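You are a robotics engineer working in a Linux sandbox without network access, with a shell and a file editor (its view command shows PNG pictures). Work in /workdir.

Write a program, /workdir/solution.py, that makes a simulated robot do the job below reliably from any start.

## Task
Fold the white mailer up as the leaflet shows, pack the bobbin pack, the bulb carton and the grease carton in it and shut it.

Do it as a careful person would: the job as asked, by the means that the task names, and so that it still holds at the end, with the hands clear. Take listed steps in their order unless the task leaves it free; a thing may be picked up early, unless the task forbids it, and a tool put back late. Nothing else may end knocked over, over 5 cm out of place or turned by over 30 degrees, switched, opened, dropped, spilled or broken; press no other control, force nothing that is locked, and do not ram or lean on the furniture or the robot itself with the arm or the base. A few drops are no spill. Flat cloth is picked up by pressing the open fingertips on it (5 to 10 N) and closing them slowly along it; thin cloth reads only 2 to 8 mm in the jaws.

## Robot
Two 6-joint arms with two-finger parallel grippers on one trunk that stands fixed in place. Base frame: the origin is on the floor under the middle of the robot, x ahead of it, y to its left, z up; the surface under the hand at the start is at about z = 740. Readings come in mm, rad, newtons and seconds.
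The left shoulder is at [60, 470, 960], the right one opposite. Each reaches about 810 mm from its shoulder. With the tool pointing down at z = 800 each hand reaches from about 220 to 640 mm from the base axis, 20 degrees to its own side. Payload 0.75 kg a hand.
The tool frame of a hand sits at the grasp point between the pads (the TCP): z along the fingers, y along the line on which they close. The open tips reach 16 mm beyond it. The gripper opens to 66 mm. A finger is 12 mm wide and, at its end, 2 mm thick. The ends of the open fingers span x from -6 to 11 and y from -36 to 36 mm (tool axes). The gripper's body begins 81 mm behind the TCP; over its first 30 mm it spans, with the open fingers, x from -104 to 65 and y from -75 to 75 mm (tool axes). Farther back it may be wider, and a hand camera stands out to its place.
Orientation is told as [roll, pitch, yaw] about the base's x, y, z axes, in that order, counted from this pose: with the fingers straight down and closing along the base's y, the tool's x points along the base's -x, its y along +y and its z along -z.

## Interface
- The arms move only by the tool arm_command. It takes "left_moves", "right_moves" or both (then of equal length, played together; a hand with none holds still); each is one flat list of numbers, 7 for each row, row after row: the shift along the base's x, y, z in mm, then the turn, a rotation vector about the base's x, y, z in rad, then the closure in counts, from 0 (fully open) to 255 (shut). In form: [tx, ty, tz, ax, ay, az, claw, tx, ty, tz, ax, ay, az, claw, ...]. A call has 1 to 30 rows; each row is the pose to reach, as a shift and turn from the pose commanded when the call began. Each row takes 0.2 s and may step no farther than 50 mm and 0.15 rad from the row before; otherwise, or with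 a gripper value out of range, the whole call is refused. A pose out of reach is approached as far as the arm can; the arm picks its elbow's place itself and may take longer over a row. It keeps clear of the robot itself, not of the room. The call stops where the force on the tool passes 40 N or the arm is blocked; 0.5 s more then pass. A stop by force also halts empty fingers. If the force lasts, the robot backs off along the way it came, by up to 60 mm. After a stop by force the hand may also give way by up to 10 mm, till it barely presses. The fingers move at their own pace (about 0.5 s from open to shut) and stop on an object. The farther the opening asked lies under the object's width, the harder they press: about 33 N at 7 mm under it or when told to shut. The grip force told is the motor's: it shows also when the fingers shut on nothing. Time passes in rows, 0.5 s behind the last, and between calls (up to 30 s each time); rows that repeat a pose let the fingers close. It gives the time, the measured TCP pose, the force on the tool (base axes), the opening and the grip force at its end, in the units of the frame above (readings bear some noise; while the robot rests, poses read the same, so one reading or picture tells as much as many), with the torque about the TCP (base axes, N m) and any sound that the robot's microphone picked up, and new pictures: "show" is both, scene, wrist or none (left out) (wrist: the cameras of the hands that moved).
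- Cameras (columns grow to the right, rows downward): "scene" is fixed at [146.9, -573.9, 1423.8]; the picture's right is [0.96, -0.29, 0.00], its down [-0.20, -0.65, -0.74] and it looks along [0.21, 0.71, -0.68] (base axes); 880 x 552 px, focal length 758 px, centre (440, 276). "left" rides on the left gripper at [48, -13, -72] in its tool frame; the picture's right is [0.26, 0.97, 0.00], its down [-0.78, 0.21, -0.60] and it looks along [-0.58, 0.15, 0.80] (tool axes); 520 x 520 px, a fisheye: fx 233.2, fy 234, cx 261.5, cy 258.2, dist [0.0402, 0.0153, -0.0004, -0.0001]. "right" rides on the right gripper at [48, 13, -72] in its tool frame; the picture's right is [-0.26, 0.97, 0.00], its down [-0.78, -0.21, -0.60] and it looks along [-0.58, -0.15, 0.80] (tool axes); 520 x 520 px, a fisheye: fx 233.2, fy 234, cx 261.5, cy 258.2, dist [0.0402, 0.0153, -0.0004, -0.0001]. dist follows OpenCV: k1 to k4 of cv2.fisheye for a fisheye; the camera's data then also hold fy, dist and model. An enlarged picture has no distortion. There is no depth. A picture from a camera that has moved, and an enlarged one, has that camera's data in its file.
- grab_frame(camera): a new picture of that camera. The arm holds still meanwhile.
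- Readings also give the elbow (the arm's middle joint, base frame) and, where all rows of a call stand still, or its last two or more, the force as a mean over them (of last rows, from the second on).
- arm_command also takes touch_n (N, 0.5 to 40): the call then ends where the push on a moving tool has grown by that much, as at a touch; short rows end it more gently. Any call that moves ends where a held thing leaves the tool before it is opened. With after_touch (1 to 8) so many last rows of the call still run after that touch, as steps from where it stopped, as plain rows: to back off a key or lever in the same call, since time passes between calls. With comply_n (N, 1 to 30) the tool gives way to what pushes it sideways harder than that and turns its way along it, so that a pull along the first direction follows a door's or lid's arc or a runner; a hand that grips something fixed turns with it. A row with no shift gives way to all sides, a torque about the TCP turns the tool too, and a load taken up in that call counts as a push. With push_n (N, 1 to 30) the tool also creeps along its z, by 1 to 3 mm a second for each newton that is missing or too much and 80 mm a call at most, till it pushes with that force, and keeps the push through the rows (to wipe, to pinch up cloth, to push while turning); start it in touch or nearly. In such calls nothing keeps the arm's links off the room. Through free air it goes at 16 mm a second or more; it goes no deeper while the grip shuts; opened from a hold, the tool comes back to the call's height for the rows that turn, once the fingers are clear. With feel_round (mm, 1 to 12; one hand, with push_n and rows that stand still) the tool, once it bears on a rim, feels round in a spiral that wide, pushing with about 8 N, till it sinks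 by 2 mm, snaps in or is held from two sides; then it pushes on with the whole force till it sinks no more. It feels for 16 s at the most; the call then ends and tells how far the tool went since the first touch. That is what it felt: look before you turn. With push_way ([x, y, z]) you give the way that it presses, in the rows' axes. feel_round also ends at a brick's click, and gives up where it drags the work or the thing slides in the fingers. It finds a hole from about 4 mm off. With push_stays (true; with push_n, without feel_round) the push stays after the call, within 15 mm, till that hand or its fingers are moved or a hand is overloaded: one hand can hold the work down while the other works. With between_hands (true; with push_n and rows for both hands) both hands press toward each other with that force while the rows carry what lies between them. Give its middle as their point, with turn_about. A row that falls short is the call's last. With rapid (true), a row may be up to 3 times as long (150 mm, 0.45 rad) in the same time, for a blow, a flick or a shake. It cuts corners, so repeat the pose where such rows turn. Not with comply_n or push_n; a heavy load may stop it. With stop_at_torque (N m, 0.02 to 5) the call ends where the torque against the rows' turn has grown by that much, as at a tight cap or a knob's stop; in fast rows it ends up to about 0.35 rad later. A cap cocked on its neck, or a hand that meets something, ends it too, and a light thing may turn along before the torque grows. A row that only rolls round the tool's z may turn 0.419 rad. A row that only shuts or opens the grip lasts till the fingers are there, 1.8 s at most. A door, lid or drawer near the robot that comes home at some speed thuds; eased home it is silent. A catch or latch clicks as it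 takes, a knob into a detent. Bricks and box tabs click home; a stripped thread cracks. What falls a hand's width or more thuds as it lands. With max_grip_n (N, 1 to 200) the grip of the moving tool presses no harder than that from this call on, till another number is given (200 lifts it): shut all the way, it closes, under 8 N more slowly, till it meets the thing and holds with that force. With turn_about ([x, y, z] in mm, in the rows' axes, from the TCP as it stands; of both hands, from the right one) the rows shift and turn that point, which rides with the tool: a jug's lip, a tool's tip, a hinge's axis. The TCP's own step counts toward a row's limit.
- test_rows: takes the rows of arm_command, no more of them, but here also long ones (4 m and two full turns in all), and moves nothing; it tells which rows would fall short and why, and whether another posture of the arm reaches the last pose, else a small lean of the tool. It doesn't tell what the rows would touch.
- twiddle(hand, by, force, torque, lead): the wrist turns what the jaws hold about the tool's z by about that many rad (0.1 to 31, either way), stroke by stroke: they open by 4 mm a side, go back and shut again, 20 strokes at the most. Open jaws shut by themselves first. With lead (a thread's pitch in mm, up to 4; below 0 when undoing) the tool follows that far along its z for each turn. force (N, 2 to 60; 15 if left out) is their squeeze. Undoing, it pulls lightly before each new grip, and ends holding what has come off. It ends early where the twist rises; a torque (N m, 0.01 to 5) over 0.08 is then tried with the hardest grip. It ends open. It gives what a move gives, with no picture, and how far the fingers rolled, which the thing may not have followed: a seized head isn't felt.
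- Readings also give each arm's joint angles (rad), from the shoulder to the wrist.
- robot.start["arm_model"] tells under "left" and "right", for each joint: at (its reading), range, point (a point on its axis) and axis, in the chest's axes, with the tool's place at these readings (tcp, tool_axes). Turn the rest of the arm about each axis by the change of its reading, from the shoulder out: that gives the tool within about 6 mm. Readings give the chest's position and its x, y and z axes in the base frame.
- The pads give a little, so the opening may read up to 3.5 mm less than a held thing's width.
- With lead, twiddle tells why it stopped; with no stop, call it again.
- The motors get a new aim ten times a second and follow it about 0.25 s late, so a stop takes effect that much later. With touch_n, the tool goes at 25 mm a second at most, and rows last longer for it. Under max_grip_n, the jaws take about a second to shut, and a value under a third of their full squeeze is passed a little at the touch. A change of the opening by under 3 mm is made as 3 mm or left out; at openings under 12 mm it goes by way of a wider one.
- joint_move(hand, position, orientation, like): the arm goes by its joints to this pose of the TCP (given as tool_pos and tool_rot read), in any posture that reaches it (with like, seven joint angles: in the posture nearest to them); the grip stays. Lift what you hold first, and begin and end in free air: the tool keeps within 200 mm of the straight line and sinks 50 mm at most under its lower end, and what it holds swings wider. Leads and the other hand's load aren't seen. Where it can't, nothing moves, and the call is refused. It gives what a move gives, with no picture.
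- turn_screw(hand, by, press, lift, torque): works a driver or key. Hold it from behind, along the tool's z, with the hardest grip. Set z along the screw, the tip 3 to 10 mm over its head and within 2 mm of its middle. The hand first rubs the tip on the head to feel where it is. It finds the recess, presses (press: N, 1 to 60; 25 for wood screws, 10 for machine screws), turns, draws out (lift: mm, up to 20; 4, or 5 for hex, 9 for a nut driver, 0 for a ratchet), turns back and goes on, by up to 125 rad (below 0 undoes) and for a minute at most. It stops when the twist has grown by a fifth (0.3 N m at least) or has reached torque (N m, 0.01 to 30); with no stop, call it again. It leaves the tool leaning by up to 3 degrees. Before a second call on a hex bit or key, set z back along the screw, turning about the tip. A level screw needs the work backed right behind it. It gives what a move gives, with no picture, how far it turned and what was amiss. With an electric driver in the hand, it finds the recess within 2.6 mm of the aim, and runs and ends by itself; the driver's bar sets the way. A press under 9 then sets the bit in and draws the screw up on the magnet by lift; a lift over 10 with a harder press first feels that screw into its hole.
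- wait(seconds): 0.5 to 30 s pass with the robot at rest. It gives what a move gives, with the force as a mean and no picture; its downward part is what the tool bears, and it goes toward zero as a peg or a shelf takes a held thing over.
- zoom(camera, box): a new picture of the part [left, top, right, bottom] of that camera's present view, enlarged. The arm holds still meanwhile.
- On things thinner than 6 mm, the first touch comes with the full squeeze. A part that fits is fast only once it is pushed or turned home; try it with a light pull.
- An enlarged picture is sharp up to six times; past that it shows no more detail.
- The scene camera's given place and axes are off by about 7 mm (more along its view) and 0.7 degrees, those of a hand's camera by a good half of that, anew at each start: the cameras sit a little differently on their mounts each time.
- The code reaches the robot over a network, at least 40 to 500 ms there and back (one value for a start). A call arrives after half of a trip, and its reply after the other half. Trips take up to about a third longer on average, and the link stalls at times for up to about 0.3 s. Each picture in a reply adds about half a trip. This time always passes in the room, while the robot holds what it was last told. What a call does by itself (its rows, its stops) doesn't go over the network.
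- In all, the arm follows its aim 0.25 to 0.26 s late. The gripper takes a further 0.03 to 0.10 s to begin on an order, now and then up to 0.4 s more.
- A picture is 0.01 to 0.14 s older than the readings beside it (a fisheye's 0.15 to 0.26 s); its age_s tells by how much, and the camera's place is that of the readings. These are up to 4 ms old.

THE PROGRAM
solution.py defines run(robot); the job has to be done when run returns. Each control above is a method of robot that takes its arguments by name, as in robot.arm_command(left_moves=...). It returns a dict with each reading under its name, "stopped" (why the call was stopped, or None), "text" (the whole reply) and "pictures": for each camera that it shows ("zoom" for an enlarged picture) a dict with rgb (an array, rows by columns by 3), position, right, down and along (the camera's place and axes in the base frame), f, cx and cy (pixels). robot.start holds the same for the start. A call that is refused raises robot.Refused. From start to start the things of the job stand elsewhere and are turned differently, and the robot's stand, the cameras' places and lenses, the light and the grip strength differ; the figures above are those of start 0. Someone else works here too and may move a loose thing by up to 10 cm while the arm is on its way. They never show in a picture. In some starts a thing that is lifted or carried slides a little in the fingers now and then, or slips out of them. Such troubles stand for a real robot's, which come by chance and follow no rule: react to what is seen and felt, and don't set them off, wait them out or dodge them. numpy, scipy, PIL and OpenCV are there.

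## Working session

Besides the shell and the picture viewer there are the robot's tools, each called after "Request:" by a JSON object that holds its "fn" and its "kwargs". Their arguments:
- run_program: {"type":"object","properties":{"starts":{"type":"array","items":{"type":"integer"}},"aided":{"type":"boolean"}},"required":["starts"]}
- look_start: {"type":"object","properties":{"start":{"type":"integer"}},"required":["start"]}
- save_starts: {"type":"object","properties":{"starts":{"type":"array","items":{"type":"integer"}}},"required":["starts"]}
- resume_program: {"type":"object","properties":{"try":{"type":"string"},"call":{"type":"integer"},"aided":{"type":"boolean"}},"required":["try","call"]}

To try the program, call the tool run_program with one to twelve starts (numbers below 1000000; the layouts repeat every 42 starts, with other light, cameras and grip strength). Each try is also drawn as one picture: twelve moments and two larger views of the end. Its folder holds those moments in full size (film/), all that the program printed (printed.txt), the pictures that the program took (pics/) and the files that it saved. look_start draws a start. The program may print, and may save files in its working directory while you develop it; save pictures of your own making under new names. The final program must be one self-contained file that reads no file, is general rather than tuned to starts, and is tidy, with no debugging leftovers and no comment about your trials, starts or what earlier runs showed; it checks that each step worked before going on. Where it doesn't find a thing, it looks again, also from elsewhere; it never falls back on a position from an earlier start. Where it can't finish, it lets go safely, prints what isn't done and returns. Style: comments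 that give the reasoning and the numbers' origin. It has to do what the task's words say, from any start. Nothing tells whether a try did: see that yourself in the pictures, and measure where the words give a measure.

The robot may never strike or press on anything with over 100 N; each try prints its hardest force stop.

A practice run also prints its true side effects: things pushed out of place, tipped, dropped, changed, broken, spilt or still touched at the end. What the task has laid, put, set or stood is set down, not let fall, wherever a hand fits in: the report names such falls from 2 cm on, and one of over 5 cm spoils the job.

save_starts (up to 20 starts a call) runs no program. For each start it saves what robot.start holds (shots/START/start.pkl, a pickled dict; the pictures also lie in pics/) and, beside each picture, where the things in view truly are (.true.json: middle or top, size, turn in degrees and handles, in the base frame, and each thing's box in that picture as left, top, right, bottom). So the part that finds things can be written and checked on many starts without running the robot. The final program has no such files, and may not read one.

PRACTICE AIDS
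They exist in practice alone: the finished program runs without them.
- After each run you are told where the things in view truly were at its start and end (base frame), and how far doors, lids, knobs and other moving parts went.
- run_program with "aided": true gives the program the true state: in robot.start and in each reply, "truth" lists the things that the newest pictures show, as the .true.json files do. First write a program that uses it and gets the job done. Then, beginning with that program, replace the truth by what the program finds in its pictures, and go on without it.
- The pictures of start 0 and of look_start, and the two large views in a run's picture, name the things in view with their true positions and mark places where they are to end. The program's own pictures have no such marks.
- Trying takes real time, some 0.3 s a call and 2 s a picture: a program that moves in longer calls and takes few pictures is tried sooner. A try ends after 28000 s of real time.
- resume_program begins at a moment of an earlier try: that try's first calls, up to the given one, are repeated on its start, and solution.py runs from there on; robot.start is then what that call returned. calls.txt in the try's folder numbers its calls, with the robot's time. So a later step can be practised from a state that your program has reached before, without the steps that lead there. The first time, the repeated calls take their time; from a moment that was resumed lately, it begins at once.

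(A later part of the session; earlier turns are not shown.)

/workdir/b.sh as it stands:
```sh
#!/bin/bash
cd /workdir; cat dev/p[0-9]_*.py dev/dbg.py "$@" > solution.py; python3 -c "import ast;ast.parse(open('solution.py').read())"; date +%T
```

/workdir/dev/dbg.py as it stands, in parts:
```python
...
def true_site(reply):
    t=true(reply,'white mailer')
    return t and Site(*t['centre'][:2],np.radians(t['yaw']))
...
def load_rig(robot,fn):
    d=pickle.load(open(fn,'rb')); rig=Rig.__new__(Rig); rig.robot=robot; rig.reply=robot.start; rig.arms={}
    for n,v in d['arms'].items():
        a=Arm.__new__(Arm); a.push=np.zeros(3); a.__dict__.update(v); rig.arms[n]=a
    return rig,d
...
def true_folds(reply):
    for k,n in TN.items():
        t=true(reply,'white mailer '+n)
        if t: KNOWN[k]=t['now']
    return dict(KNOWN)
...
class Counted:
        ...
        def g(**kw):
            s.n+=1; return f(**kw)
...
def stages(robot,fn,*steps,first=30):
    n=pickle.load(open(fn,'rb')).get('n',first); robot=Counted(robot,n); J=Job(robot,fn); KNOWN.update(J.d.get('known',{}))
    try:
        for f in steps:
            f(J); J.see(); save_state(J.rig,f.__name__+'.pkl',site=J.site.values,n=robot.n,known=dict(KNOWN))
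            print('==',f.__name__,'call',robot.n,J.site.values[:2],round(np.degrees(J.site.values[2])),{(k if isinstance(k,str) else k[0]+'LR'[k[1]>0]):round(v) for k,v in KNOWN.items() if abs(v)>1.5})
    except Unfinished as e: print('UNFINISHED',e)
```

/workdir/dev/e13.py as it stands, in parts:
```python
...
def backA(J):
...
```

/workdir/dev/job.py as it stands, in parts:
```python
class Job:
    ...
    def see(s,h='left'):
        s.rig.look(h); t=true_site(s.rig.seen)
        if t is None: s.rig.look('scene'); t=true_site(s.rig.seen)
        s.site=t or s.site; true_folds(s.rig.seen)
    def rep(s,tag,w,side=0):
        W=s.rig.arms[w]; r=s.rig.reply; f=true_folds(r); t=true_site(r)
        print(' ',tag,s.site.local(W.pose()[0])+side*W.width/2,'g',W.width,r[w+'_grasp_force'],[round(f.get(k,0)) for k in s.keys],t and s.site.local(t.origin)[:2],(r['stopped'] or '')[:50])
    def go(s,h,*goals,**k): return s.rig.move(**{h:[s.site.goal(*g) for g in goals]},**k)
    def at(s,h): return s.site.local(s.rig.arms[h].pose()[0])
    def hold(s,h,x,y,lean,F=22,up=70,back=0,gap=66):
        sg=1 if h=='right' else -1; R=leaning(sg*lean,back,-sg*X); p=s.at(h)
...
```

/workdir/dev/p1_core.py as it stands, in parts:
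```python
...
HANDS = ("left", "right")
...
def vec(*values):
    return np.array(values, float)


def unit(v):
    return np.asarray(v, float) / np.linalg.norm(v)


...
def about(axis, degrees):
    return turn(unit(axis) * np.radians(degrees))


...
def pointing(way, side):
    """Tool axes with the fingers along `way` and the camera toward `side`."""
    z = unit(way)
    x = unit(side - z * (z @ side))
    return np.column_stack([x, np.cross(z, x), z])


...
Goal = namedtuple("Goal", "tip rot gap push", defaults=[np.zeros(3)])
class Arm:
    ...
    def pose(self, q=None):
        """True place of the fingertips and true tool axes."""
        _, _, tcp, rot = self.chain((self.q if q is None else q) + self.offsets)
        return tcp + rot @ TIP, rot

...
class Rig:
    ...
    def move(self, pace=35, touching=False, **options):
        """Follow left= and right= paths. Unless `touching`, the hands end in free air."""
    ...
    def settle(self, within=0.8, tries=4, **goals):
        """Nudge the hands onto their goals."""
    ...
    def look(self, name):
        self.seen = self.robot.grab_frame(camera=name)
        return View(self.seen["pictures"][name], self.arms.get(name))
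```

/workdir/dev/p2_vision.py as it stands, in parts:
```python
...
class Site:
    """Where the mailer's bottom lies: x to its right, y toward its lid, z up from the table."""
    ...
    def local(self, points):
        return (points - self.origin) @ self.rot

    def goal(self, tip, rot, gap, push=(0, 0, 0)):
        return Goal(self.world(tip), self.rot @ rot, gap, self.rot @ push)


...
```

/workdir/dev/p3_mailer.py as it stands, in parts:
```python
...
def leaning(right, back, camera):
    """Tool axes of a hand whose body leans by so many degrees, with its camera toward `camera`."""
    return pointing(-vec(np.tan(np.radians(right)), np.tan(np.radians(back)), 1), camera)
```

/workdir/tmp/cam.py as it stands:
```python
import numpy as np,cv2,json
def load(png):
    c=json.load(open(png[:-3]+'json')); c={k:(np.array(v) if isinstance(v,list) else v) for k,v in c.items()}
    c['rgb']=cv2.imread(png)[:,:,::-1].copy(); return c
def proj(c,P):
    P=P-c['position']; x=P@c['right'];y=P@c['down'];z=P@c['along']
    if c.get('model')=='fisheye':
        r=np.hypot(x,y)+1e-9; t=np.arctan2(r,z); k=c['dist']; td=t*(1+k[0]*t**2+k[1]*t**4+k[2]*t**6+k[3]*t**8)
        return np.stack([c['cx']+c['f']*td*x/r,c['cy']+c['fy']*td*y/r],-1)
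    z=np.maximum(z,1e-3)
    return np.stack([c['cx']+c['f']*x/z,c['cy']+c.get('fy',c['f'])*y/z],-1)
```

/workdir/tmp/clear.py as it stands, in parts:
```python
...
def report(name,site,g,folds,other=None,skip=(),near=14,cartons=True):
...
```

```bash
cd /workdir && cat dev/dbg.py dev/job.py dev/e13.py && cat tmp/clear.py tmp/lib.py
```

```text
import pickle, os, sys
np.set_printoptions(precision=1, suppress=True, linewidth=160)
def true(reply,name):
    for t in reply.get('truth') or []:
        if t['name']==name: return t
def true_site(reply):
    t=true(reply,'white mailer')
    return t and Site(*t['centre'][:2],np.radians(t['yaw']))
SHORT=lambda n:''.join({'left':'L','right':'R'}.get(w,w[:3].capitalize()) for w in n.split()[2:] if w!='wall')
def angles(reply):
    m=true(reply,'white mailer')
    s=f"[{m['centre']} {m['yaw']:.0f} t{m['tilt']}] " if m else ''
    return s+' '.join(f"{SHORT(t['name'])}={t['now']:.0f}" for t in sorted(reply.get('truth') or [],key=lambda t:t['name']) if 'now' in t and abs(t['now'])>1.5)
def save_state(rig,fn,**extra):
    pickle.dump(dict(arms={n:dict(a.__dict__) for n,a in rig.arms.items()},**extra),open(fn,'wb'))
def load_rig(robot,fn):
    d=pickle.load(open(fn,'rb')); rig=Rig.__new__(Rig); rig.robot=robot; rig.reply=robot.start; rig.arms={}
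    for n,v in d['arms'].items():
        a=Arm.__new__(Arm); a.push=np.zeros(3); a.__dict__.update(v); rig.arms[n]=a
    return rig,d
TN={'front':'front wall','back':'back wall','lid':'lid','flap':'tuck flap'}
for _s,_w in((-1,'left'),(1,'right')):
    for _k,_n in (('front ear','front ear'),('back ear','back ear'),('outer','outer wall'),('top','wall top'),('inner','inner wall'),('wing','lid wing')): TN[_k,_s]=_w+' '+_n
KNOWN={}
def true_folds(reply):
    for k,n in TN.items():
        t=true(reply,'white mailer '+n)
        if t: KNOWN[k]=t['now']
    return dict(KNOWN)
def torques(rig,h):
    a=rig.arms[h]; P,A,t,r=a.chain(a.q); w=vec(*rig.reply[h+'_torque'])
    return np.cross(A,t-P)@a.force/1000+A@w,(a.order-a.q-a.sag(a.q))*1000

class Counted:
    def __init__(s,robot,n): s.r,s.n=robot,n
    def __getattr__(s,k):
        f=getattr(s.r,k)
        if k in('start','Refused'): return f
        def g(**kw):
            s.n+=1; return f(**kw)
        return g
def stages(robot,fn,*steps,first=30):
    n=pickle.load(open(fn,'rb')).get('n',first); robot=Counted(robot,n); J=Job(robot,fn); KNOWN.update(J.d.get('known',{}))
    try:
        for f in steps:
            f(J); J.see(); save_state(J.rig,f.__name__+'.pkl',site=J.site.values,n=robot.n,known=dict(KNOWN))
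            print('==',f.__name__,'call',robot.n,J.site.values[:2],round(np.degrees(J.site.values[2])),{(k if isinstance(k,str) else k[0]+'LR'[k[1]>0]):round(v) for k,v in KNOWN.items() if abs(v)>1.5})
    except Unfinished as e: print('UNFINISHED',e)
class Job:
    def __init__(s,robot,fn):
        s.rig,s.d=load_rig(robot,fn); s.robot=robot; s.site=Site(*s.d['site']); s.keys=[]
    def see(s,h='left'):
        s.rig.look(h); t=true_site(s.rig.seen)
        if t is None: s.rig.look('scene'); t=true_site(s.rig.seen)
        s.site=t or s.site; true_folds(s.rig.seen)
    def rep(s,tag,w,side=0):
        W=s.rig.arms[w]; r=s.rig.reply; f=true_folds(r); t=true_site(r)
        print(' ',tag,s.site.local(W.pose()[0])+side*W.width/2,'g',W.width,r[w+'_grasp_force'],[round(f.get(k,0)) for k in s.keys],t and s.site.local(t.origin)[:2],(r['stopped'] or '')[:50])
    def go(s,h,*goals,**k): return s.rig.move(**{h:[s.site.goal(*g) for g in goals]},**k)
    def at(s,h): return s.site.local(s.rig.arms[h].pose()[0])
    def hold(s,h,x,y,lean,F=22,up=70,back=0,gap=66):
        sg=1 if h=='right' else -1; R=leaning(sg*lean,back,-sg*X); p=s.at(h)
        s.go(h,([*p[:2],max(up,p[2])],R,gap),([x,y,up],R,gap),([x,y,12],R,gap))
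        s.go(h,([x,y,3],R,gap),([x,y,3],R,gap,-F*Z),pace=4,touching=True)
    def lift(s,w,o,out,r,cam,top=55,F=4.5,lean=9):
        R=pointing(-Z-np.tan(np.radians(lean))*out,cam); side=R[:,1]*np.sign(R[:,1]@out); W=s.rig.arms[w]
        G=lambda rad,a,g,f=(0,0,0),dz=0,claw=None:(o+rad*(np.cos(np.radians(a))*out+np.sin(np.radians(a))*Z)+dz*Z-side*g/2,R,g if claw is None else claw,vec(*f))
        s.go(w,G(r+6,0,66,dz=70),G(r+6,0,66,dz=14)); s.rig.settle(**{w:s.site.goal(*G(r+6,0,66,dz=9))})
        zs=[]; z=lambda:(s.at(w)+side*W.width/2)[2]
        for dz in range(0,-19,-3):
            s.go(w,G(r+6,0,66,dz=dz),pace=3,touching=True); zs.append(z())
            if len(zs)>2 and zs[-3]-zs[-1]<1.2: break
        print('  stair',dz,np.array(zs)); s.rep('down',w,side)
        for _ in range(3):
            g=W.width; s.go(w,*[G(r+6,0,66,dz=dz,claw=0)]*2,touching=True,max_grip_n=F)
            if g-W.width<1: break
        s.rep('in',w,side)
        s.go(w,G(r+2,0,66,dz=dz,claw=0),G(r,10,66,claw=0),pace=1.2,touching=True); s.rep('eased',w,side)
        s.go(w,*[G(r,a,66,claw=0) for a in np.linspace(14,top,8)],pace=3,touching=True); s.rep('top',w,side)
        s.go(w,G(r,top,66,claw=66),G(r,top,66,claw=66),G(r+8,top-20,50),G(r+8,5,40),max_grip_n=200); s.rep('off',w,side)
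        return G,side
def rad(t): return vec(0,np.cos(np.radians(t)),np.sin(np.radians(t)))
def backA(J):
    J.keys=[('wing',-1),'back','lid']
    p0=J.at('right'); J.go('right',(p0+12*Z,leaning(32,0,-X),66),pace=6); J.hold('right',45,-15,30,up=25,back=-12,gap=0); print(J.rig.arms['right'].force)
    def A(th,gap=0):
        el=np.interp(th,(0,45,80,100,112),(90,125,135,138,140)); return folded('lid',(-72.3,168,18),{'back':th}),pointing(-rad(el),rad(el+90)),gap
    for t0,t1 in ((0,40),(40,75),(75,96)):
        J.go('left',*[A(t) for t in np.linspace(t0,t1,6)],pace=12,touching=True,max_grip_n=18); J.rep(t1,'left')
    J.robot.wait(seconds=15)
    p,R,_=A(96); J.go('left',(p,R,40),(p,R,40),(p-40*R[:,2],R,40),max_grip_n=200); J.rep('free','left')
    J.go('left',([-200,20,150],leaning(-20,0,-Y),0))
    p0=J.at('right'); J.go('right',(p0+12*Z,leaning(30,-12,-X),0),pace=6)
def backB(J):
    J.keys=[('wing',-1),'back','lid',('back ear',-1)]
    J.hold('right',125,-15,30,up=25,F=25); print(J.rig.arms['right'].force); J.see()
    def B(th,off=0):
        lam=np.interp(th,(60,90,130,172),(35,30,20,15)); el=np.interp(th,(60,90,130,172),(33,40,65,80))
        b=-np.sin(np.radians(lam))*X+np.cos(np.radians(lam))*rad(el)
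        return vec(np.interp(th,(80,105),(-60,10)),54,1.5)+43*rad(th)+4*rad(th-90)+off*b,pointing(-b,X)@about(Z,250),0
    J.go('left',([-200,160,110],B(50)[1],0),B(42,70),B(42))
    for t0,t1 in ((45,80),(80,105),(105,130),(130,176)):
        J.go('left',*[B(t) for t in np.linspace(t0,t1,6)],pace=8,touching=True); J.rep(t1,'left')
    J.rig.look('scene')
    J.go('left',*[B(t) for t in np.linspace(170,85,10)],pace=15); J.go('left',(vec(-200,130,120),B(85)[1],0)); J.rep('free','left')
def run(robot): stages(robot,'/workdir/dev/wing.pkl',backA,backB)
from lib import *
from scipy.spatial import cKDTree
def boxpts(lo,hi,st=6):
    ax=[np.linspace(l,h,max(2,int((h-l)/st)+1)) for l,h in zip(lo,hi)]
    G=np.stack(np.meshgrid(*ax,indexing='ij'),-1); m=np.zeros(G.shape[:3],bool); m[[0,-1]]=1; m[:,[0,-1]]=1; m[:,:,[0,-1]]=1
    return G[m]
def finger():
    P=[]
    for b in np.arange(0,93,3.):
        x0=-5.2-.37*b if b<=70 else (-31 if b<76 else -21); x1=5.2+.16*b if b<54 else (25 if b<76 else 15)
        y0=.09*min(b,75); y1=min(1.5+.43*b,26)
        for x in np.linspace(x0,x1,max(2,int((x1-x0)/6)+1)): P+=[(x,y0,-b),(x,y1,-b)]
        for y in np.linspace(y0,y1,int((y1-y0)/6)+2)[1:-1]: P+=[(x0,y,-b),(x1,y,-b)]
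    return np.array(P)
F=finger()
BODY={'rail':boxpts((-40,-78,-120),(25,78,-90),8),'eye':boxpts((25,-25,-112),(65,25,-88),8),'d405':boxpts((-118,-27,-160),(-60,27,-110),9),
      'brk':boxpts((-60,-20,-150),(-30,20,-122),10),'motor':boxpts((-32,-34,-240),(32,34,-120),12)}
def hand(gap):
    parts={'f+':F+(0,gap/2,0),'f-':F*(1,-1,1)-(0,gap/2,0),**BODY}
    return np.vstack(list(parts.values())),np.concatenate([[k]*len(v) for k,v in parts.items()])
_H={}
def handpts(g):
    k=round(g[2]); 
    if k not in _H: _H[k]=hand(k)
    P,L=_H[k]; return P@g[1].T+g[0],L,-P[:,2]
def poly_dist(p,poly):
    a=np.array(poly,float); b=np.roll(a,-1,0); d=b-a; r=p[:,None]-a; t=np.clip((r*d).sum(2)/np.maximum((d*d).sum(1),1e-9),0,1)
    dist=np.sqrt(((r-t[...,None]*d)**2).sum(2).min(1))
    cr=((a[:,1]>p[:,1:2])!=(b[:,1]>p[:,1:2]))&(r[...,0]<d[:,0]*r[...,1]/np.where(d[:,1]==0,1e-9,d[:,1]))
    return np.where(cr.sum(1)%2,0,dist)
def panel_dist(P,name,folds):
    R,t=panel_frame(name,folds); p=(P-t)@R; o=np.array(PANELS[name][3]); dz=np.maximum(np.abs(p[:,2]-1.5)-1.5,0)
    out=np.full(len(P),60.); m=(dz<60)&(p[:,:2]>o.min(0)-60).all(1)&(p[:,:2]<o.max(0)+60).all(1)
    if m.any(): out[m]=np.hypot(poly_dist(p[m,:2],o),dz[m])
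    return out
def joints(name,site,g):
    """analytic reach, q4,q5,q6"""
    tip,R=site.goal(*g)[:2]; w=tip-R@TIP-200*R[:,2]; sh=vec(60,470 if name=='left' else -470,960); d=w-sh; D=np.linalg.norm(d)
    h=unit(vec(d[0],d[1],0)); el=np.arctan2(d[2],np.hypot(*d[:2])); c=np.clip((D*D+300**2-305.9**2)/(2*D*300),-1,1); e=el-np.arccos(c)
    f=h*np.cos(e)+Z*np.sin(e); y=np.cross(Z,h); x=np.cross(y,f); M=np.c_[x,y,f].T@R
    q5=np.arccos(np.clip(M[2,2],-1,1)); q4=np.arctan2(M[1,2],M[0,2]); q6=np.arctan2(M[2,1],-M[2,0])
    return D,q4,q5,q6,w,w-300*f
def report(name,site,g,folds,other=None,skip=(),near=14,cartons=True):
    P,L,b=handpts(g); out=[]
    need=np.clip(.13*b-1,0,14)
    for n in PANELS:
        if n in skip: m=(L!='f+')&(L!='f-')
        else: m=b>near
        d=panel_dist(P[m],n,folds); k=(d-need[m]).argmin(); out.append((d[k]-need[m][k],f"{L[m][k]}@{b[m][k]:.0f}-{n}:{d[k]:.0f}"))
    m=b>60; z=P[m,2]-(np.where(P[m,0]>205,28,0) if cartons else 0); k=z.argmin(); out.append((z[k]-10,f"{L[m][k]}-table:{z[k]:.0f}"))
    W=site.world(P); d=np.hypot(np.maximum(W[:,0]-181,0),np.maximum(W[:,2]-838,0))+np.minimum(0,np.maximum(W[:,0]-181,W[:,2]-838)); k=d.argmin(); out.append((d[k]-14,f"{L[k]}-slab:{d[k]:.0f}"))
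    D,q4,q5,q6,w,e=joints(name,site,g)
    out.append(((585-D)/2,f"reach:{D:.0f}")); out.append((min(q5-.4,2.05-q5)*60,f"q5:{q5:.2f}")); out.append(((2.85-abs(q6))*60,f"q6:{q6:.2f}")); out.append(((2.3-abs(q4))*60,f"q4:{q4:.2f}"))
    if other is not None:
        d=cKDTree(handpts(other)[0]).query(P[::2])[0].min(); out.append(((d-40)/2,f"other:{d:.0f}"))
    out.sort(key=lambda t:t[0]); return out
def show(tag,*a,**k):
    o=report(*a,**k); print(tag,f"{o[0][0]:.0f}",' | '.join(s for v,s in o[:4] if v<12).replace("'",""))
if __name__=='__main__':
    st=Fake(39).start; site=Site(320,115,-np.pi/2)
    for n in HANDS:
        a=Arm(n,st); g=(vec(10,20,30),leaning(20,-10,unit(vec(1,-1,0))),20); print(a.angles(*site.goal(*g)[:2],a.q).round(2).tolist(),np.round(joints(n,site,g)[:4],2).tolist())
import sys,glob,json,pickle
sys.path.insert(0,'/workdir/tmp')
src=''.join(open(f).read() for f in sorted(glob.glob('/workdir/dev/p[0-9]_*.py')))+open('/workdir/dev/dbg.py').read()
exec(compile(src,'lib','exec'))
from mosaic import mosaic
from cam import load as loadpic
class Fake:
    def __init__(s,n): s.start=pickle.load(open(f'/workdir/shots/{n}/start.pkl','rb'))
def dots(im,uv,col,sc=1,r=1):
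    for u in uv:
        if np.isfinite(u).all() and np.abs(u).max()<5000: cv2.circle(im,(int((u[0]+.5)*sc*16-8),int((u[1]+.5)*sc*16-8)),r*16,col,-1,cv2.LINE_AA,4)
def big(v,sc=3): return cv2.resize(v.picture['rgb'][:,:,::-1],None,fx=sc,fy=sc,interpolation=cv2.INTER_CUBIC)
```

View /workdir/start0/pics/000_scene.png

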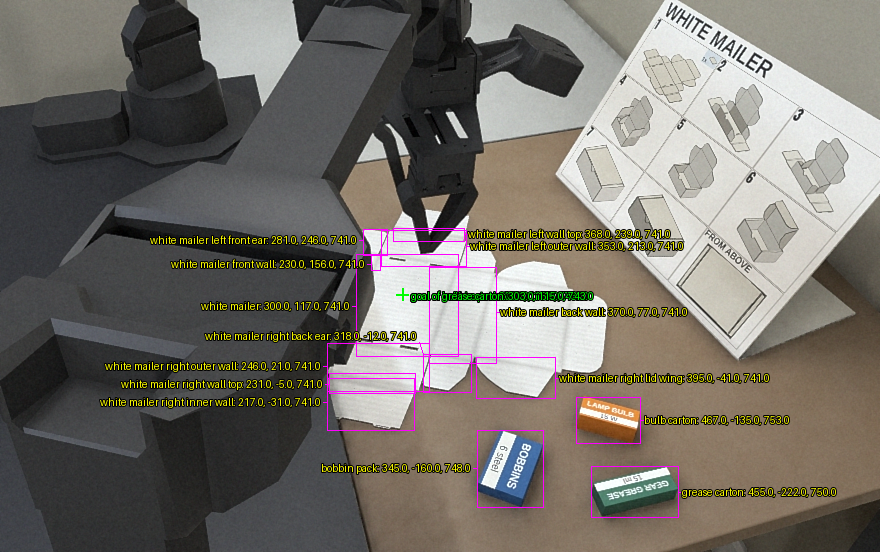

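```bash
cd /workdir && ls runs runs/032_start39 runs/032_start39/film runs/032_start39/pics; cat runs/032_start39/printed.txt; cat dev/e5.py; grep -n "def wing" -A14 runs/031_start39/*.py | head -40; ls tmp pics
```

```text
runs:
002_start1
005_start1
006_start1
007_start39
007_start9
008_start1
009_start3
010_start39
011_start39
012_start39
013_start39
014_start39
015_start1
016_start39
017_start39
018_start39
019_start39
020_start39
021_start39
022_start39
023_start39
024_start39
025_start39
026_start39
027_start39
028_start39
029_start39
030_start39
031_start39
032_start39

runs/032_start39:
backA.pkl
backB.pkl
calls.txt
film
film.png
pics
printed.txt
solution.py

runs/032_start39/film:
00_46s.png
01_53s.png
02_65s.png
03_73s.png
04_87s.png
05_95s.png
06_108s.png
07_124s.png
08_141s.png
09_150s.png
10_164s.png
11_171s.png

runs/032_start39/pics:
066_left.json
066_left.png
083_left.json
083_left.png
087_left.json
087_left.png
096_scene.json
096_scene.png
099_left.json
099_left.png
[-0.4 -0.1 21.8]
  40 [-76.9 130.9  81.4] g 2.2 17.6 [89, 34, 2] [-2. -2.] 
  75 [-79.9  70.9 112.3] g 2.2 17.8 [87, 65, 2] [-2.9 -7.1] 
  96 [-80.6  33.  112.8] g 2.2 18.1 [87, 82, 1] [-3.9 -8.1] 
  free [-71.8  -4.8 139.5] g 40.0 0.1 [52, 42, 1] [-3.8 -9.1] 
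== backA call 62 [310. 116.] -86 {'back': 41, 'wingL': 52}
[-0.3 -0.3 21.8]
  80 [-59.8  69.4  45.5] g 0.0 26.1 [52, 74, 0, 0] [ 0.9 -1.1] 
  105 [ 9.7 52.1 47. ] g 0.0 25.2 [52, 96, 0, 0] [-0.1 -1. ] 
  130 [10.3 36.2 41.4] g 0.0 26.0 [51, 118, 0, 0] [-0.1 -1. ] 
  176 [15.2 28.2 25.3] g 0.0 26.0 [51, 140, 0, -6] [ 0.9 -1.1] 
  free [-200.4  127.9  115.1] g 0.0 26.4 [51, 74, 0, -1] [-0.1 -1. ] 
== backB call 75 [310. 116.] -86 {'back': 74, 'topR': 2, 'wingL': 51}
def run(robot):
    rig=Rig(robot); site=true_site(robot.start); M=[]
    park={'left':(vec(300,380,950),pointing(-Z,-X),66),'right':(vec(300,-330,950),pointing(-Z,-X),66)}
    for name,s in(('left',1),('right',-1)):
        o=HANDS[1-HANDS.index(name)]; rig.move(**{o:park[o]})
        for (dx,dy,z),lean,roll in [((0,90,120),(0,0),0),((-20,110,90),(.35,0),50),((30,110,90),(-.35,0.0),110),((0,60,80),(0,.2),60),((30,130,90),(-.2,-.3),-30),((0,120,110),(.3,-.25),-70)]:
            p=vec(site.origin[0]+dx,s*dy+site.origin[1]-(40 if s<0 else 60),TABLE+z)
            g=(p,pointing(vec(lean[0],-s*(lean[1]+(.2 if s<0 else 0)),-1),about(Z,-s*roll)@-X),66)
            rig.move(**{name:g}); v=rig.look(name); m=match_blank(v,site)
            print(name,rig.arms[name].pose()[0]-p,rig.arms[name].q,m and len(m[1]))
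            if m: M.append((0,m))
    (site,),rms=calibrate(rig.arms,[site],M)
    print(site.values,np.degrees(site.values[2]),rms)
    for a in rig.arms.values(): print(np.degrees(a.offsets),a.mount[:3],np.degrees(a.mount[3:]))
    rig.move(right=(site.world([200,0,120]),pointing(-Z,-X),0))
    rig.move(left=(site.world([-40,0,80]),pointing(-Z,-X),0))
    rig.look('left');rig.look('right')
    save_state(rig,'st.pkl',site=site.values)
    pickle.dump([(m[0].arm.name,m[0].q,m[0].picture,m[1:]) for _,m in M],open('views.pkl','wb'))
546:def wing(J):
547-    J.keys=[('wing',-1),'back','lid']; J.see()
548-    J.go('right',([120,50,100],leaning(20,0,-X),66)); J.go('left',([-150,60,100],leaning(0,0,-Y),60))
549-    J.hold('right',50,120,32); J.see()
550-    G,side=J.lift('left',vec(-72.3,165,0),-X,43.4,-Y,top=50)
551-    J.go('left',*[G(42,a,40,dz=-d) for a,d in ((25,13),(35,13),(45,13),(60,14),(75,17),(90,22))],pace=6,touching=True); J.rep('90',"left",side)
552-    J.see(); R=leaning(0,0,-Y); p=vec(-72.3,168,18)
553-    J.go('left',(p,R,20),(p,R,0),(p,R,0),pace=6,touching=True); J.rep('pinch','left')
554-def backA(J):
555-    J.keys=[('wing',-1),'back','lid']
556-    p0=J.at('right'); J.go('right',(p0+12*Z,leaning(32,0,-X),66),pace=6); J.hold('right',162,0,25,up=25)
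557-    def A(th,gap=0):
558-        el=np.interp(th,(0,45,80,100,112),(90,115,128,136,140)); return folded('lid',(-72.3,168,18),{'back':th}),pointing(-rad(el),rad(el+90)),gap
559-    for t0,t1 in ((0,40),(40,80),(80,112)):
560-        J.go('left',*[A(t) for t in np.linspace(t0,t1,6)],pace=12,touching=True,max_grip_n=10); J.rep(t1,'left')
pics:

tmp:
a.py
cal.pkl
cam.py
clear.py
fit0.py
fr.py
fr2.py
geo.py
hand.png
kin.py
left.png
lib.py
m.png
m2.png
mosaic.py
o.txt
r.png
rect.py
right.png
s1.py
s2.py
s3.py
s4.py
s5.py
z.png
```

View /workdir/runs/032_start39/film.png

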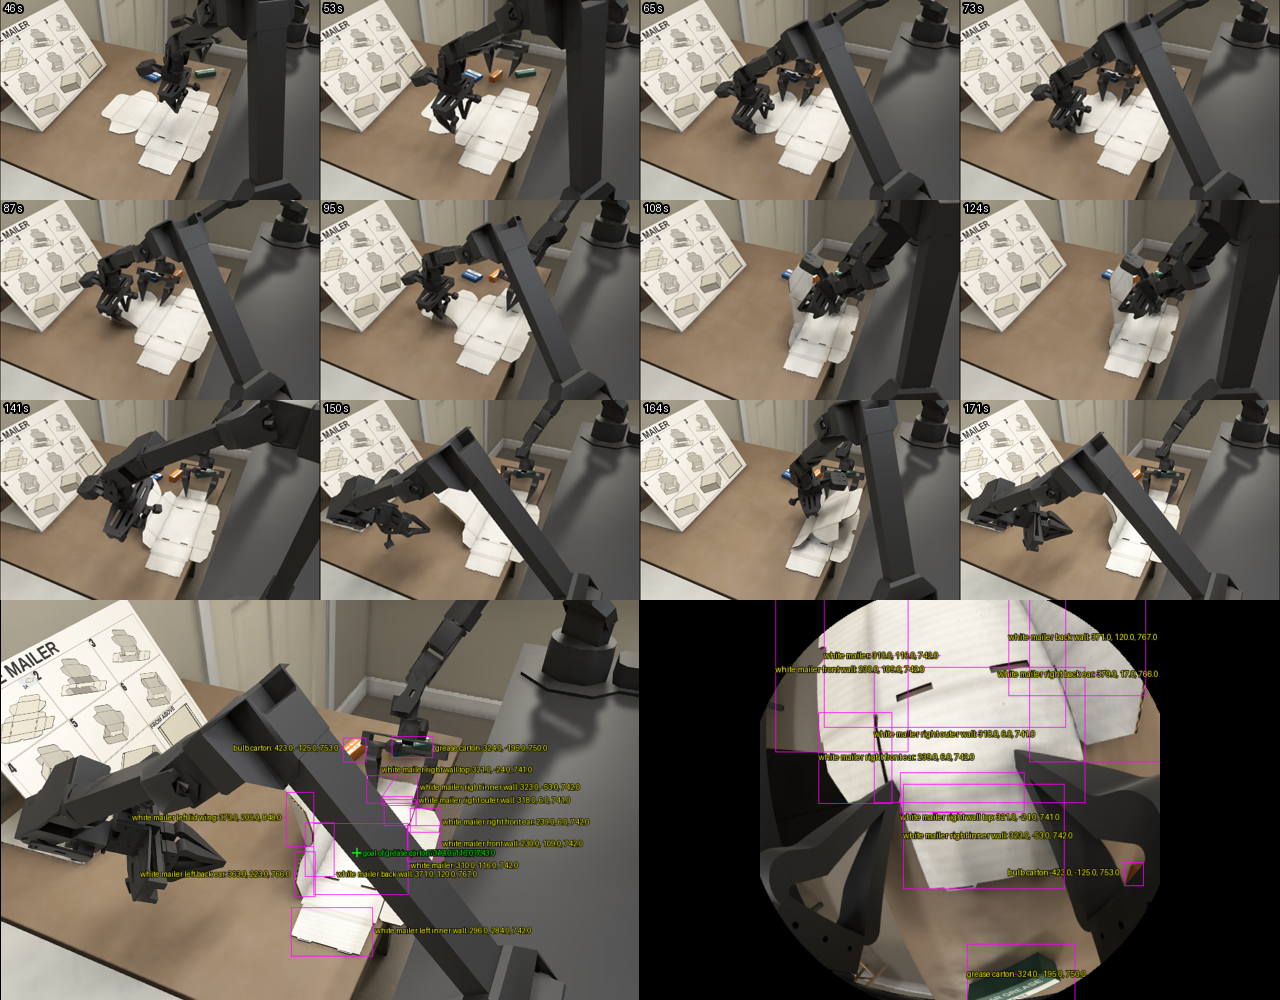

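```bash
cd /workdir && cp runs/032_start39/backA.pkl dev/backA.pkl && cat >> dev/job.py <<'EOF'
    def unhold(s,h,up=25):
        W=s.rig.arms[h]; p,R=W.pose(); s.rig.move(**{h:[Goal(p+8*Z,R,W.gap),Goal(p+up*Z,R,W.gap)]},pace=8)
    def drag(s,h,x,y,lean,to,F=10,back=0,up=70):
        s.hold(h,x,y,lean,F=F,back=back,up=up); sg=1 if h=='right' else -1; R=leaning(sg*lean,back,-sg*X)
        a=s.site.values; path=[Site(*(a+t*(to-a))).goal([x,y,3],R,66,-F*Z) for t in np.linspace(0,1,6)[1:]]
        s.rig.move(**{h:path},pace=8,touching=True); s.unhold(h,up)
    def press(s,w,g,z,side=0,most=16):
        for F in range(3,most,3):
            if s.at(w)[2]<z: break
            s.go(w,(*g[:3],-F*Z),touching=True); s.rep('F%d'%F,w)
def cs(t): return np.cos(np.radians(t))
def sn(t): return np.sin(np.radians(t))
def rad(t): return vec(0,cs(t),sn(t))
EOF
cat > dev/e15.py <<'EOF'
def backB(J):
    J.keys=[('wing',-1),'back','lid',('back ear',1)]
    J.hold('right',125,-15,30,up=25,F=25); J.see()
    def B(th,off=0):
        lam=np.interp(th,(60,90,130,172),(35,30,20,15)); el=np.interp(th,(60,90,130,172),(33,40,65,80))
        b=-np.sin(np.radians(lam))*X+np.cos(np.radians(lam))*rad(el)
        return vec(np.interp(th,(80,105),(-60,0)),54,1.5)+43*rad(th)+4*rad(th-90)+off*b,pointing(-b,X)@about(Z,250),0
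    J.go('left',([-200,160,110],B(50)[1],0),B(42,70),B(42))
    J.go('left',*[B(t) for t in np.linspace(45,135,14)],pace=8,touching=True); J.rep(135,'left')
    J.unhold('right',12); J.go('right',([190,-15,60],leaning(30,0,-X),66)); J.rep('unheld','left')
    J.go('left',*[B(t) for t in np.linspace(140,170,6)],pace=6,touching=True); J.rep(170,'left')
    J.press('left',B(170),16)
    J.go('left',*[B(t) for t in np.linspace(160,85,10)],pace=15); J.go('left',(vec(-200,130,120),B(85)[1],0)); J.rep('free','left')
def dragB(J):
    J.go('left',([-200,-20,120],leaning(-15,-20,X),66))
    J.drag('left',-45,-5,15,vec(385,105,-np.pi/2),back=-20,up=90)
def run(robot): stages(robot,'/workdir/dev/backA.pkl',backB,dragB)
EOF
./b.sh dev/job.py dev/e15.py
```

```text
00:33:47
```

Request:
{"fn": "resume_program", "kwargs": {"try": "032_start39", "call": 62, "aided": true}}

```text
start 39: the program ran to its end; ended at 191 s after 19 calls; force stops 0; side effects: parcel right front ear is still touched; picture: runs/033_start39/film.png
truly, at the start (base frame, mm): white mailer middle [320.0, 115.0, 741.0], turned -90.0 degrees; bobbin pack middle [511.0, -94.0, 748.0], turned -104.0 degrees; white mailer inside top [324.0, 115.0, 743.0], turned -90.0 degrees; bulb carton middle [423.0, -125.0, 753.0], turned 169.0 degrees; grease carton middle [324.0, -195.0, 750.0], turned -52.0 degrees; white mailer left back ear middle [399.0, 219.0, 741.0], turned to 0.0 degrees (shut 90.0, open 0.0); white mailer back wall middle [400.0, 115.0, 741.0], turned to -0.0 degrees (shut 90.0, open 0.0); white mailer left outer wall middle [319.0, 225.0, 741.0], turned to -0.0 degrees (shut 90.0, open 0.0); white mailer left lid wing middle [480.0, 207.0, 741.0], turned to 0.0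 degrees (shut 90.0, open 0.0); white mailer left wall top middle [319.0, 255.0, 741.0], turned to 0.0 degrees (shut 90.0, open 0.0); white mailer lid middle [479.0, 115.0, 741.0], turned to -0.0 degrees (shut 90.0, open 0.0); white mailer left inner wall middle [319.0, 284.0, 741.0], turned to 0.0 degrees (shut 90.0, open 0.0); white mailer left front ear middle [240.0, 218.0, 741.0], turned to -0.0 degrees (shut 90.0, open 0.0); white mailer front wall middle [239.0, 115.0, 741.0], turned to -0.0 degrees (shut 90.0, open 0.0); white mailer right back ear middle [399.0, 12.0, 741.0], turned to 0.0 degrees (shut 90.0, open 0.0); white mailer right lid wing middle [480.0, 24.0, 741.0], turned to 0.0 degrees (shut 90.0, open 0.0)
truly, at the end (base frame, mm): bobbin pack middle [511.0, -94.0, 748.0], turned -104.0 degrees; bulb carton middle [423.0, -125.0, 753.0], turned 169.0 degrees; grease carton middle [324.0, -195.0, 750.0], turned -52.0 degrees
truly, parts that move: white mailer left back ear turns from 90 (shut) to 0 (open) degrees: 0 at the start, 0 to 0.1 on the way, 0.1 at the end; white mailer back wall turns from 90 (shut) to 0 (open) degrees: -0 at the start, -0 to 123.4 on the way, 57.9 at the end; white mailer left outer wall turns from 90 (shut) to 0 (open) degrees: -0 at the start, -0 to -0 on the way, -0 at the end; white mailer left lid wing turns from 90 (shut) to 0 (open) degrees: 0 at the start, 0 to 89.6 on the way, 51.4 at the end; white mailer left wall top turns from 90 (shut) to 0 (open) degrees: 0 at the start, 0 to 0 on the way, -0 at the end; white mailer lid turns from 90 (shut) to 0 (open) degrees: -0 at the start, -0.5 to 3.5 on the way, 0.5 at the end; white mailer left inner wall turns from 90 (shut) to 0 (open) degrees: 0 at the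 start, 0 to 0 on the way, -0 at the end; white mailer left front ear turns from 90 (shut) to 0 (open) degrees: -0 at the start, -0 to -0 on the way, -0 at the end
  135 [ 0.1 32.2 40.2] g 0.0 26.2 [52, 123, 0, -1] [0. 0.] 
  unheld [ 2.1 27.1 40. ] g 0.0 26.2 [51, 58, 0, -1] [   7.2 -140.8] 
  170 [ 2.1 11.  16. ] g 0.0 25.7 [51, 58, 0, -1] [-128.1 -168.5] 
  free [-199.6  127.8  115.4] g 0.0 26.1 [51, 58, 0, -1] [-128.1 -168.5] 
== backB call 74 [133. 232.] -142 {'back': 58, 'wingL': 51}
== dragB call 81 [133. 232.] -142 {'back': 58, 'wingL': 51}
```

```bash
cd /workdir/tmp && cat > s6.py <<'EOF'
from clear import *
site=Site(330,105,-np.pi/2)
for x,y,lean,back,cam in [(125,-15,30,0,-X),(123,-48,30,0,-X),(123,-48,33,0,-X),(123,-48,30,-10,-X),(123,-48,30,0,X),(123,-48,36,0,X),(123,-48,33,0,vec(-1,-.5,0)),(150,-5,25,0,-X)]:
    g=(vec(x,y,3),leaning(lean,back,unit(cam)),66); res=[]
    for th in range(90,171,8):
        o=report('right',site,g,{'back':th,('wing',-1):52},skip=(('outer',1),('front ear',1),('top',1),('inner',1)),near=0); res.append((o[0][0],th,' | '.join(s for v,s in o[:3])))
    print(x,y,lean,back,cam,sorted(res)[0])
EOF
python3 s6.py
```

```text
125 -15 30 0 [-1. -0. -0.] (np.float64(-10.471651245988522), 114, "eye@96-('wing', 1):1 | q5:0.40 | d405-table:11")
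123 -48 30 0 [-1. -0. -0.] (np.float64(-7.91505455328096), 130, "eye@88-('wing', 1):3 | q5:0.34 | d405-table:11")
123 -48 33 0 [-1. -0. -0.] (np.float64(-7.013643657776566), 90, 'd405-table:3 | q5:0.33 | rail-slab:23')
123 -48 30 -10 [-1. -0. -0.] (np.float64(-16.076593075535882), 90, 'q5:0.13 | rail-slab:5 | d405-table:7')
123 -48 30 0 [1. 0. 0.] (np.float64(-4.5178555912003695), 122, "d405@110-flap:9 | q5:0.35 | d405@110-('wing', 1):16")
123 -48 36 0 [1. 0. 0.] (np.float64(-3.506766692120401), 90, 'q5:0.34 | eye-table:8 | rail-slab:23')
123 -48 33 0 [-1.  -0.5  0. ] (np.float64(-9.959380579669887), 90, 'f--table:0 | q5:0.33 | rail-slab:21')
150 -5 25 0 [-1. -0. -0.] (np.float64(2.1404008757992976), 122, "eye@88-('wing', 1):13 | q5:0.45 | f+-table:25")
```

```bash
cd /workdir/tmp && cat > s6.py <<'EOF'
from clear import *
site=Site(330,105,-np.pi/2)
def hp(az,lean,cam):
    d=vec(np.cos(np.radians(az)),np.sin(np.radians(az)),0); return pointing(-Z-np.tan(np.radians(lean))*d,cam*d)
R=[]
import itertools
for (x,y),az,lean,cam in itertools.product([(125,-48),(130,-48),(132,-20),(120,-48)],(-20,0,15,30),(18,24,30,36),(-1,1)):
    g=(vec(x,y,3),hp(az,lean,cam),66); res=[]
    for th in (100,115,125,135,150,165):
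        o=report('right',site,g,{'back':th,('wing',-1):52},skip=(('outer',1),('front ear',1),('top',1),('inner',1)),near=0); res.append((round(o[0][0],1),th,' | '.join(s for v,s in o[:3])))
    R.append((sorted(res)[0],x,y,az,lean,cam))
for r in sorted(R,reverse=True)[:12]: print(r)
EOF
time python3 s6.py
```

```text
((np.float64(-0.4), 100, 'q5:0.39 | eye-table:19 | d405@110-lid:22'), 132, -20, 0, 30, 1)
((np.float64(-2.0), 100, "eye-table:8 | rail@90-('wing', 1):9 | q5:0.54"), 125, -48, 15, 36, 1)
((np.float64(-2.0), 100, "eye-table:8 | rail@90-('wing', 1):14 | q5:0.54"), 130, -48, 15, 36, 1)
((np.float64(-2.0), 100, "eye-table:8 | q5:0.39 | d405@110-('wing', 1):26"), 132, -20, 0, 36, 1)
((np.float64(-2.0), 100, "eye-table:8 | f-@42-('back ear', 1):15 | rail@90-('wing', 1):21"), 132, -20, 15, 36, 1)
((np.float64(-2.6), 115, "d405@110-('wing', 1):11 | d405@110-flap:15 | d405@110-lid:15"), 132, -20, 15, 30, 1)
((np.float64(-3.3), 100, 'q5:0.35 | eye-table:19 | rail-slab:23'), 125, -48, 0, 30, 1)
((np.float64(-3.3), 100, 'q5:0.34 | eye-table:8 | rail-slab:23'), 130, -48, 0, 36, 1)
((np.float64(-3.5), 100, 'q5:0.34 | eye-table:8 | rail-slab:23'), 125, -48, 0, 36, 1)
((np.float64(-3.5), 100, 'q5:0.34 | eye-table:19 | rail-slab:23'), 130, -48, 0, 30, 1)
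((np.float64(-3.6), 100, 'q5:0.34 | eye-table:8 | rail-slab:23'), 120, -48, 0, 36, 1)
((np.float64(-4.3), 100, "rail@90-('wing', 1):6 | q5:0.53 | eye-table:19"), 130, -48, 15, 30, 1)
real	0m7.116s
user	0m7.197s
sys	0m0.092s
```

```bash
cd /workdir && cat > dev/job.py <<'EOF'
def cs(t): return np.cos(np.radians(t))
def sn(t): return np.sin(np.radians(t))
def rad(t): return vec(0,cs(t),sn(t))
def hp(az,lean,cam=-1):
    d=vec(cs(az),sn(az),0); return pointing(-Z-np.tan(np.radians(lean))*d,cam*d)
class Job:
    def __init__(s,robot,fn):
        s.rig,s.d=load_rig(robot,fn); s.robot=robot; s.site=Site(*s.d['site']); s.keys=[]
    def see(s,h='left'):
        s.rig.look(h); t=true_site(s.rig.seen)
        if t is None: s.rig.look('scene'); t=true_site(s.rig.seen)
        s.site=t or s.site; true_folds(s.rig.seen)
    def rep(s,tag,w,side=0):
        W=s.rig.arms[w]; r=s.rig.reply; f=true_folds(r); t=true_site(r)
        print(' ',tag,s.site.local(W.pose()[0])+side*W.width/2,'g',W.width,r[w+'_grasp_force'],[round(f.get(k,0)) for k in s.keys],t and np.r_[s.site.local(t.origin)[:2],np.degrees(t.values[2]-s.site.values[2])].round(),(r['stopped'] or '')[:50])
    def go(s,h,*goals,**k): return s.rig.move(**{h:[s.site.goal(*g) for g in goals]},**k)
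    def at(s,h): return s.site.local(s.rig.arms[h].pose()[0])
    def hold(s,h,x,y,R,F=22,up=70,gap=66):
        p=s.at(h)
        s.go(h,([*p[:2],max(up,p[2])],R,gap),([x,y,up],R,gap),([x,y,12],R,gap))
        s.go(h,([x,y,3],R,gap),([x,y,3],R,gap,-F*Z),pace=4,touching=True)
    def lift(s,w,o,out,r,cam,top=55,F=4.5,lean=9):
        R=pointing(-Z-np.tan(np.radians(lean))*out,cam); side=R[:,1]*np.sign(R[:,1]@out); W=s.rig.arms[w]
        G=lambda rad,a,g,f=(0,0,0),dz=0,claw=None:(o+rad*(cs(a)*out+sn(a)*Z)+dz*Z-side*g/2,R,g if claw is None else claw,vec(*f))
        s.go(w,G(r+6,0,66,dz=70),G(r+6,0,66,dz=14)); s.rig.settle(**{w:s.site.goal(*G(r+6,0,66,dz=9))})
        zs=[]; z=lambda:(s.at(w)+side*W.width/2)[2]
        for dz in range(0,-19,-3):
            s.go(w,G(r+6,0,66,dz=dz),pace=3,touching=True); zs.append(z())
            if len(zs)>2 and zs[-3]-zs[-1]<1.2: break
        print('  stair',dz,np.array(zs))
        for _ in range(3):
            g=W.width; s.go(w,*[G(r+6,0,66,dz=dz,claw=0)]*2,touching=True,max_grip_n=F)
            if g-W.width<1: break
        s.rep('in',w,side)
        s.go(w,G(r+2,0,66,dz=dz,claw=0),G(r,10,66,claw=0),pace=1.2,touching=True)
        s.go(w,*[G(r,a,66,claw=0) for a in np.linspace(14,top,8)],pace=3,touching=True); s.rep('top',w,side)
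        s.go(w,G(r,top,66,claw=66),G(r,top,66,claw=66),G(r+8,top-20,50),G(r+8,5,40),max_grip_n=200); s.rep('off',w,side)
        return G,side
    def unhold(s,h,up=25):
        W=s.rig.arms[h]; p,R=W.pose(); s.rig.move(**{h:[Goal(p+8*Z,R,W.gap),Goal(p+up*Z,R,W.gap)]},pace=8)
    def drag(s,h,x,y,R,to,F=10,up=70):
        s.hold(h,x,y,R,F=F,up=up)
        a=s.site.values; path=[Site(*(a+t*(to-a))).goal([x,y,3],R,66,-F*Z) for t in np.linspace(0,1,6)[1:]]
        s.rig.move(**{h:path},pace=8,touching=True); s.unhold(h,up)
    def press(s,w,g,z,side=0,most=16):
        for F in range(3,most,3):
            if s.at(w)[2]<z: break
            s.go(w,(*g[:3],-F*Z),touching=True); s.rep('F%d'%F,w)
EOF
cat > dev/e15.py <<'EOF'
def backB(J):
    J.keys=[('wing',-1),'back','lid',('back ear',1)]
    J.go('right',([110,-30,40],leaning(25,0,-X),66))
    J.hold('right',128,-48,hp(8,31,1),up=40,F=25); J.see()
    def B(th,off=0):
        lam=np.interp(th,(60,90,130,172),(35,30,20,15)); el=np.interp(th,(60,90,130,172),(33,40,65,80))
        b=-np.sin(np.radians(lam))*X+np.cos(np.radians(lam))*rad(el)
        return vec(np.interp(th,(80,105),(-60,10)),54,1.5)+43*rad(th)+4*rad(th-90)+off*b,pointing(-b,X)@about(Z,250),0
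    J.go('left',([-200,160,110],B(50)[1],0),B(42,70),B(42))
    J.go('left',*[B(t) for t in np.linspace(45,135,14)],pace=8,touching=True); J.rep(135,'left')
    J.go('left',*[B(t) for t in np.linspace(140,168,6)],pace=6,touching=True); J.rep(168,'left')
    J.press('left',B(168),17)
    J.go('left',*[B(t) for t in np.linspace(160,85,10)],pace=15); J.go('left',(vec(-200,130,120),B(85)[1],0)); J.rep('free','left')
def dragB(J):
    J.unhold('right',40); J.go('right',([200,-20,80],hp(8,25,1),66))
    J.go('left',([-200,-20,120],hp(-100,18),66))
    J.drag('left',-10,-5,hp(-100,18),vec(385,105,-np.pi/2),up=90)
def run(robot): stages(robot,'/workdir/dev/backA.pkl',backB)
EOF
./b.sh dev/job.py dev/e15.py; cd tmp; cat > s6.py <<'EOF'
from clear import *
site=Site(310,116,-np.pi/2)
def hp(az,lean,cam):
    d=vec(np.cos(np.radians(az)),np.sin(np.radians(az)),0); return pointing(-Z-np.tan(np.radians(lean))*d,cam*d)
R=[]
import itertools
for hand_,(x,y),az,lean,cam in itertools.product(HANDS,[(0,0),(-50,0),(50,0),(-110,0),(110,0),(0,20),(-110,-20)],range(-180,180,30),(0,10,20,30),(-1,1)):
    g=(vec(x,y,3),hp(az,lean,cam),66); res=[]
    for site in (Site(315,105,-np.pi/2),Site(390,105,-np.pi/2)):
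        o=report(hand_,site,g,{'back':86,('wing',-1):52},skip=('base',('outer',1),('outer',-1),('top',1),('top',-1),('inner',1),('inner',-1)),near=10); res.append((round(o[0][0],1),' | '.join(s for v,s in o[:3])))
    R.append((sorted(res)[0],hand_,x,y,az,lean,cam))
for r in sorted(R,reverse=True)[:12]: print(r)
EOF
time python3 s6.py
```

```text
00:37:23
((np.float64(5.9), "d405@110-('wing', 1):19 | eye-slab:24 | rail@90-lid:29"), 'right', 110, 0, -120, 30, 1)
((np.float64(4.7), "d405@110-('wing', 1):18 | d405@110-lid:19 | d405@110-flap:23"), 'right', 110, 0, -90, 30, 1)
((np.float64(4.7), "d405@110-('wing', 1):18 | d405@110-lid:19 | d405@110-flap:23"), 'left', 110, 0, -90, 30, 1)
((np.float64(4.2), "q5:0.47 | d405@110-('wing', 1):19 | eye-slab:24"), 'left', 110, 0, -120, 30, 1)
((np.float64(2.9), "q5:0.45 | d405@110-('wing', 1):19 | d405@110-lid:27"), 'right', 110, 0, -60, 30, 1)
((np.float64(2.9), 'd405@110-lid:16 | d405@110-flap:16 | eye-slab:22'), 'left', 0, 0, -90, 30, 1)
((np.float64(2.9), "d405@110-lid:16 | d405@110-flap:16 | d405@110-('wing', 1):17"), 'right', 50, 0, -90, 30, 1)
((np.float64(2.9), "d405@110-lid:16 | d405@110-flap:16 | d405@110-('wing', 1):17"), 'left', 50, 0, -90, 30, 1)
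((np.float64(2.5), "reach:580 | d405@110-('wing', 1):19 | d405@110-lid:27"), 'left', 110, 0, -60, 30, 1)
((np.float64(2.5), "q5:0.44 | f+@12-('front ear', -1):6 | eye@96-('wing', -1):22"), 'left', -110, -20, -180, 30, -1)
((np.float64(2.4), "q5:0.44 | f-@12-('front ear', -1):7 | d405@110-('wing', -1):21"), 'left', -110, -20, -180, 30, 1)
((np.float64(-0.2), "f+@39-('back ear', 1):4 | d405-table:11 | f+@72-('wing', 1):14"), 'right', 110, 0, 0, 30, -1)
real	0m18.653s
user	0m18.698s
sys	0m0.108s
```

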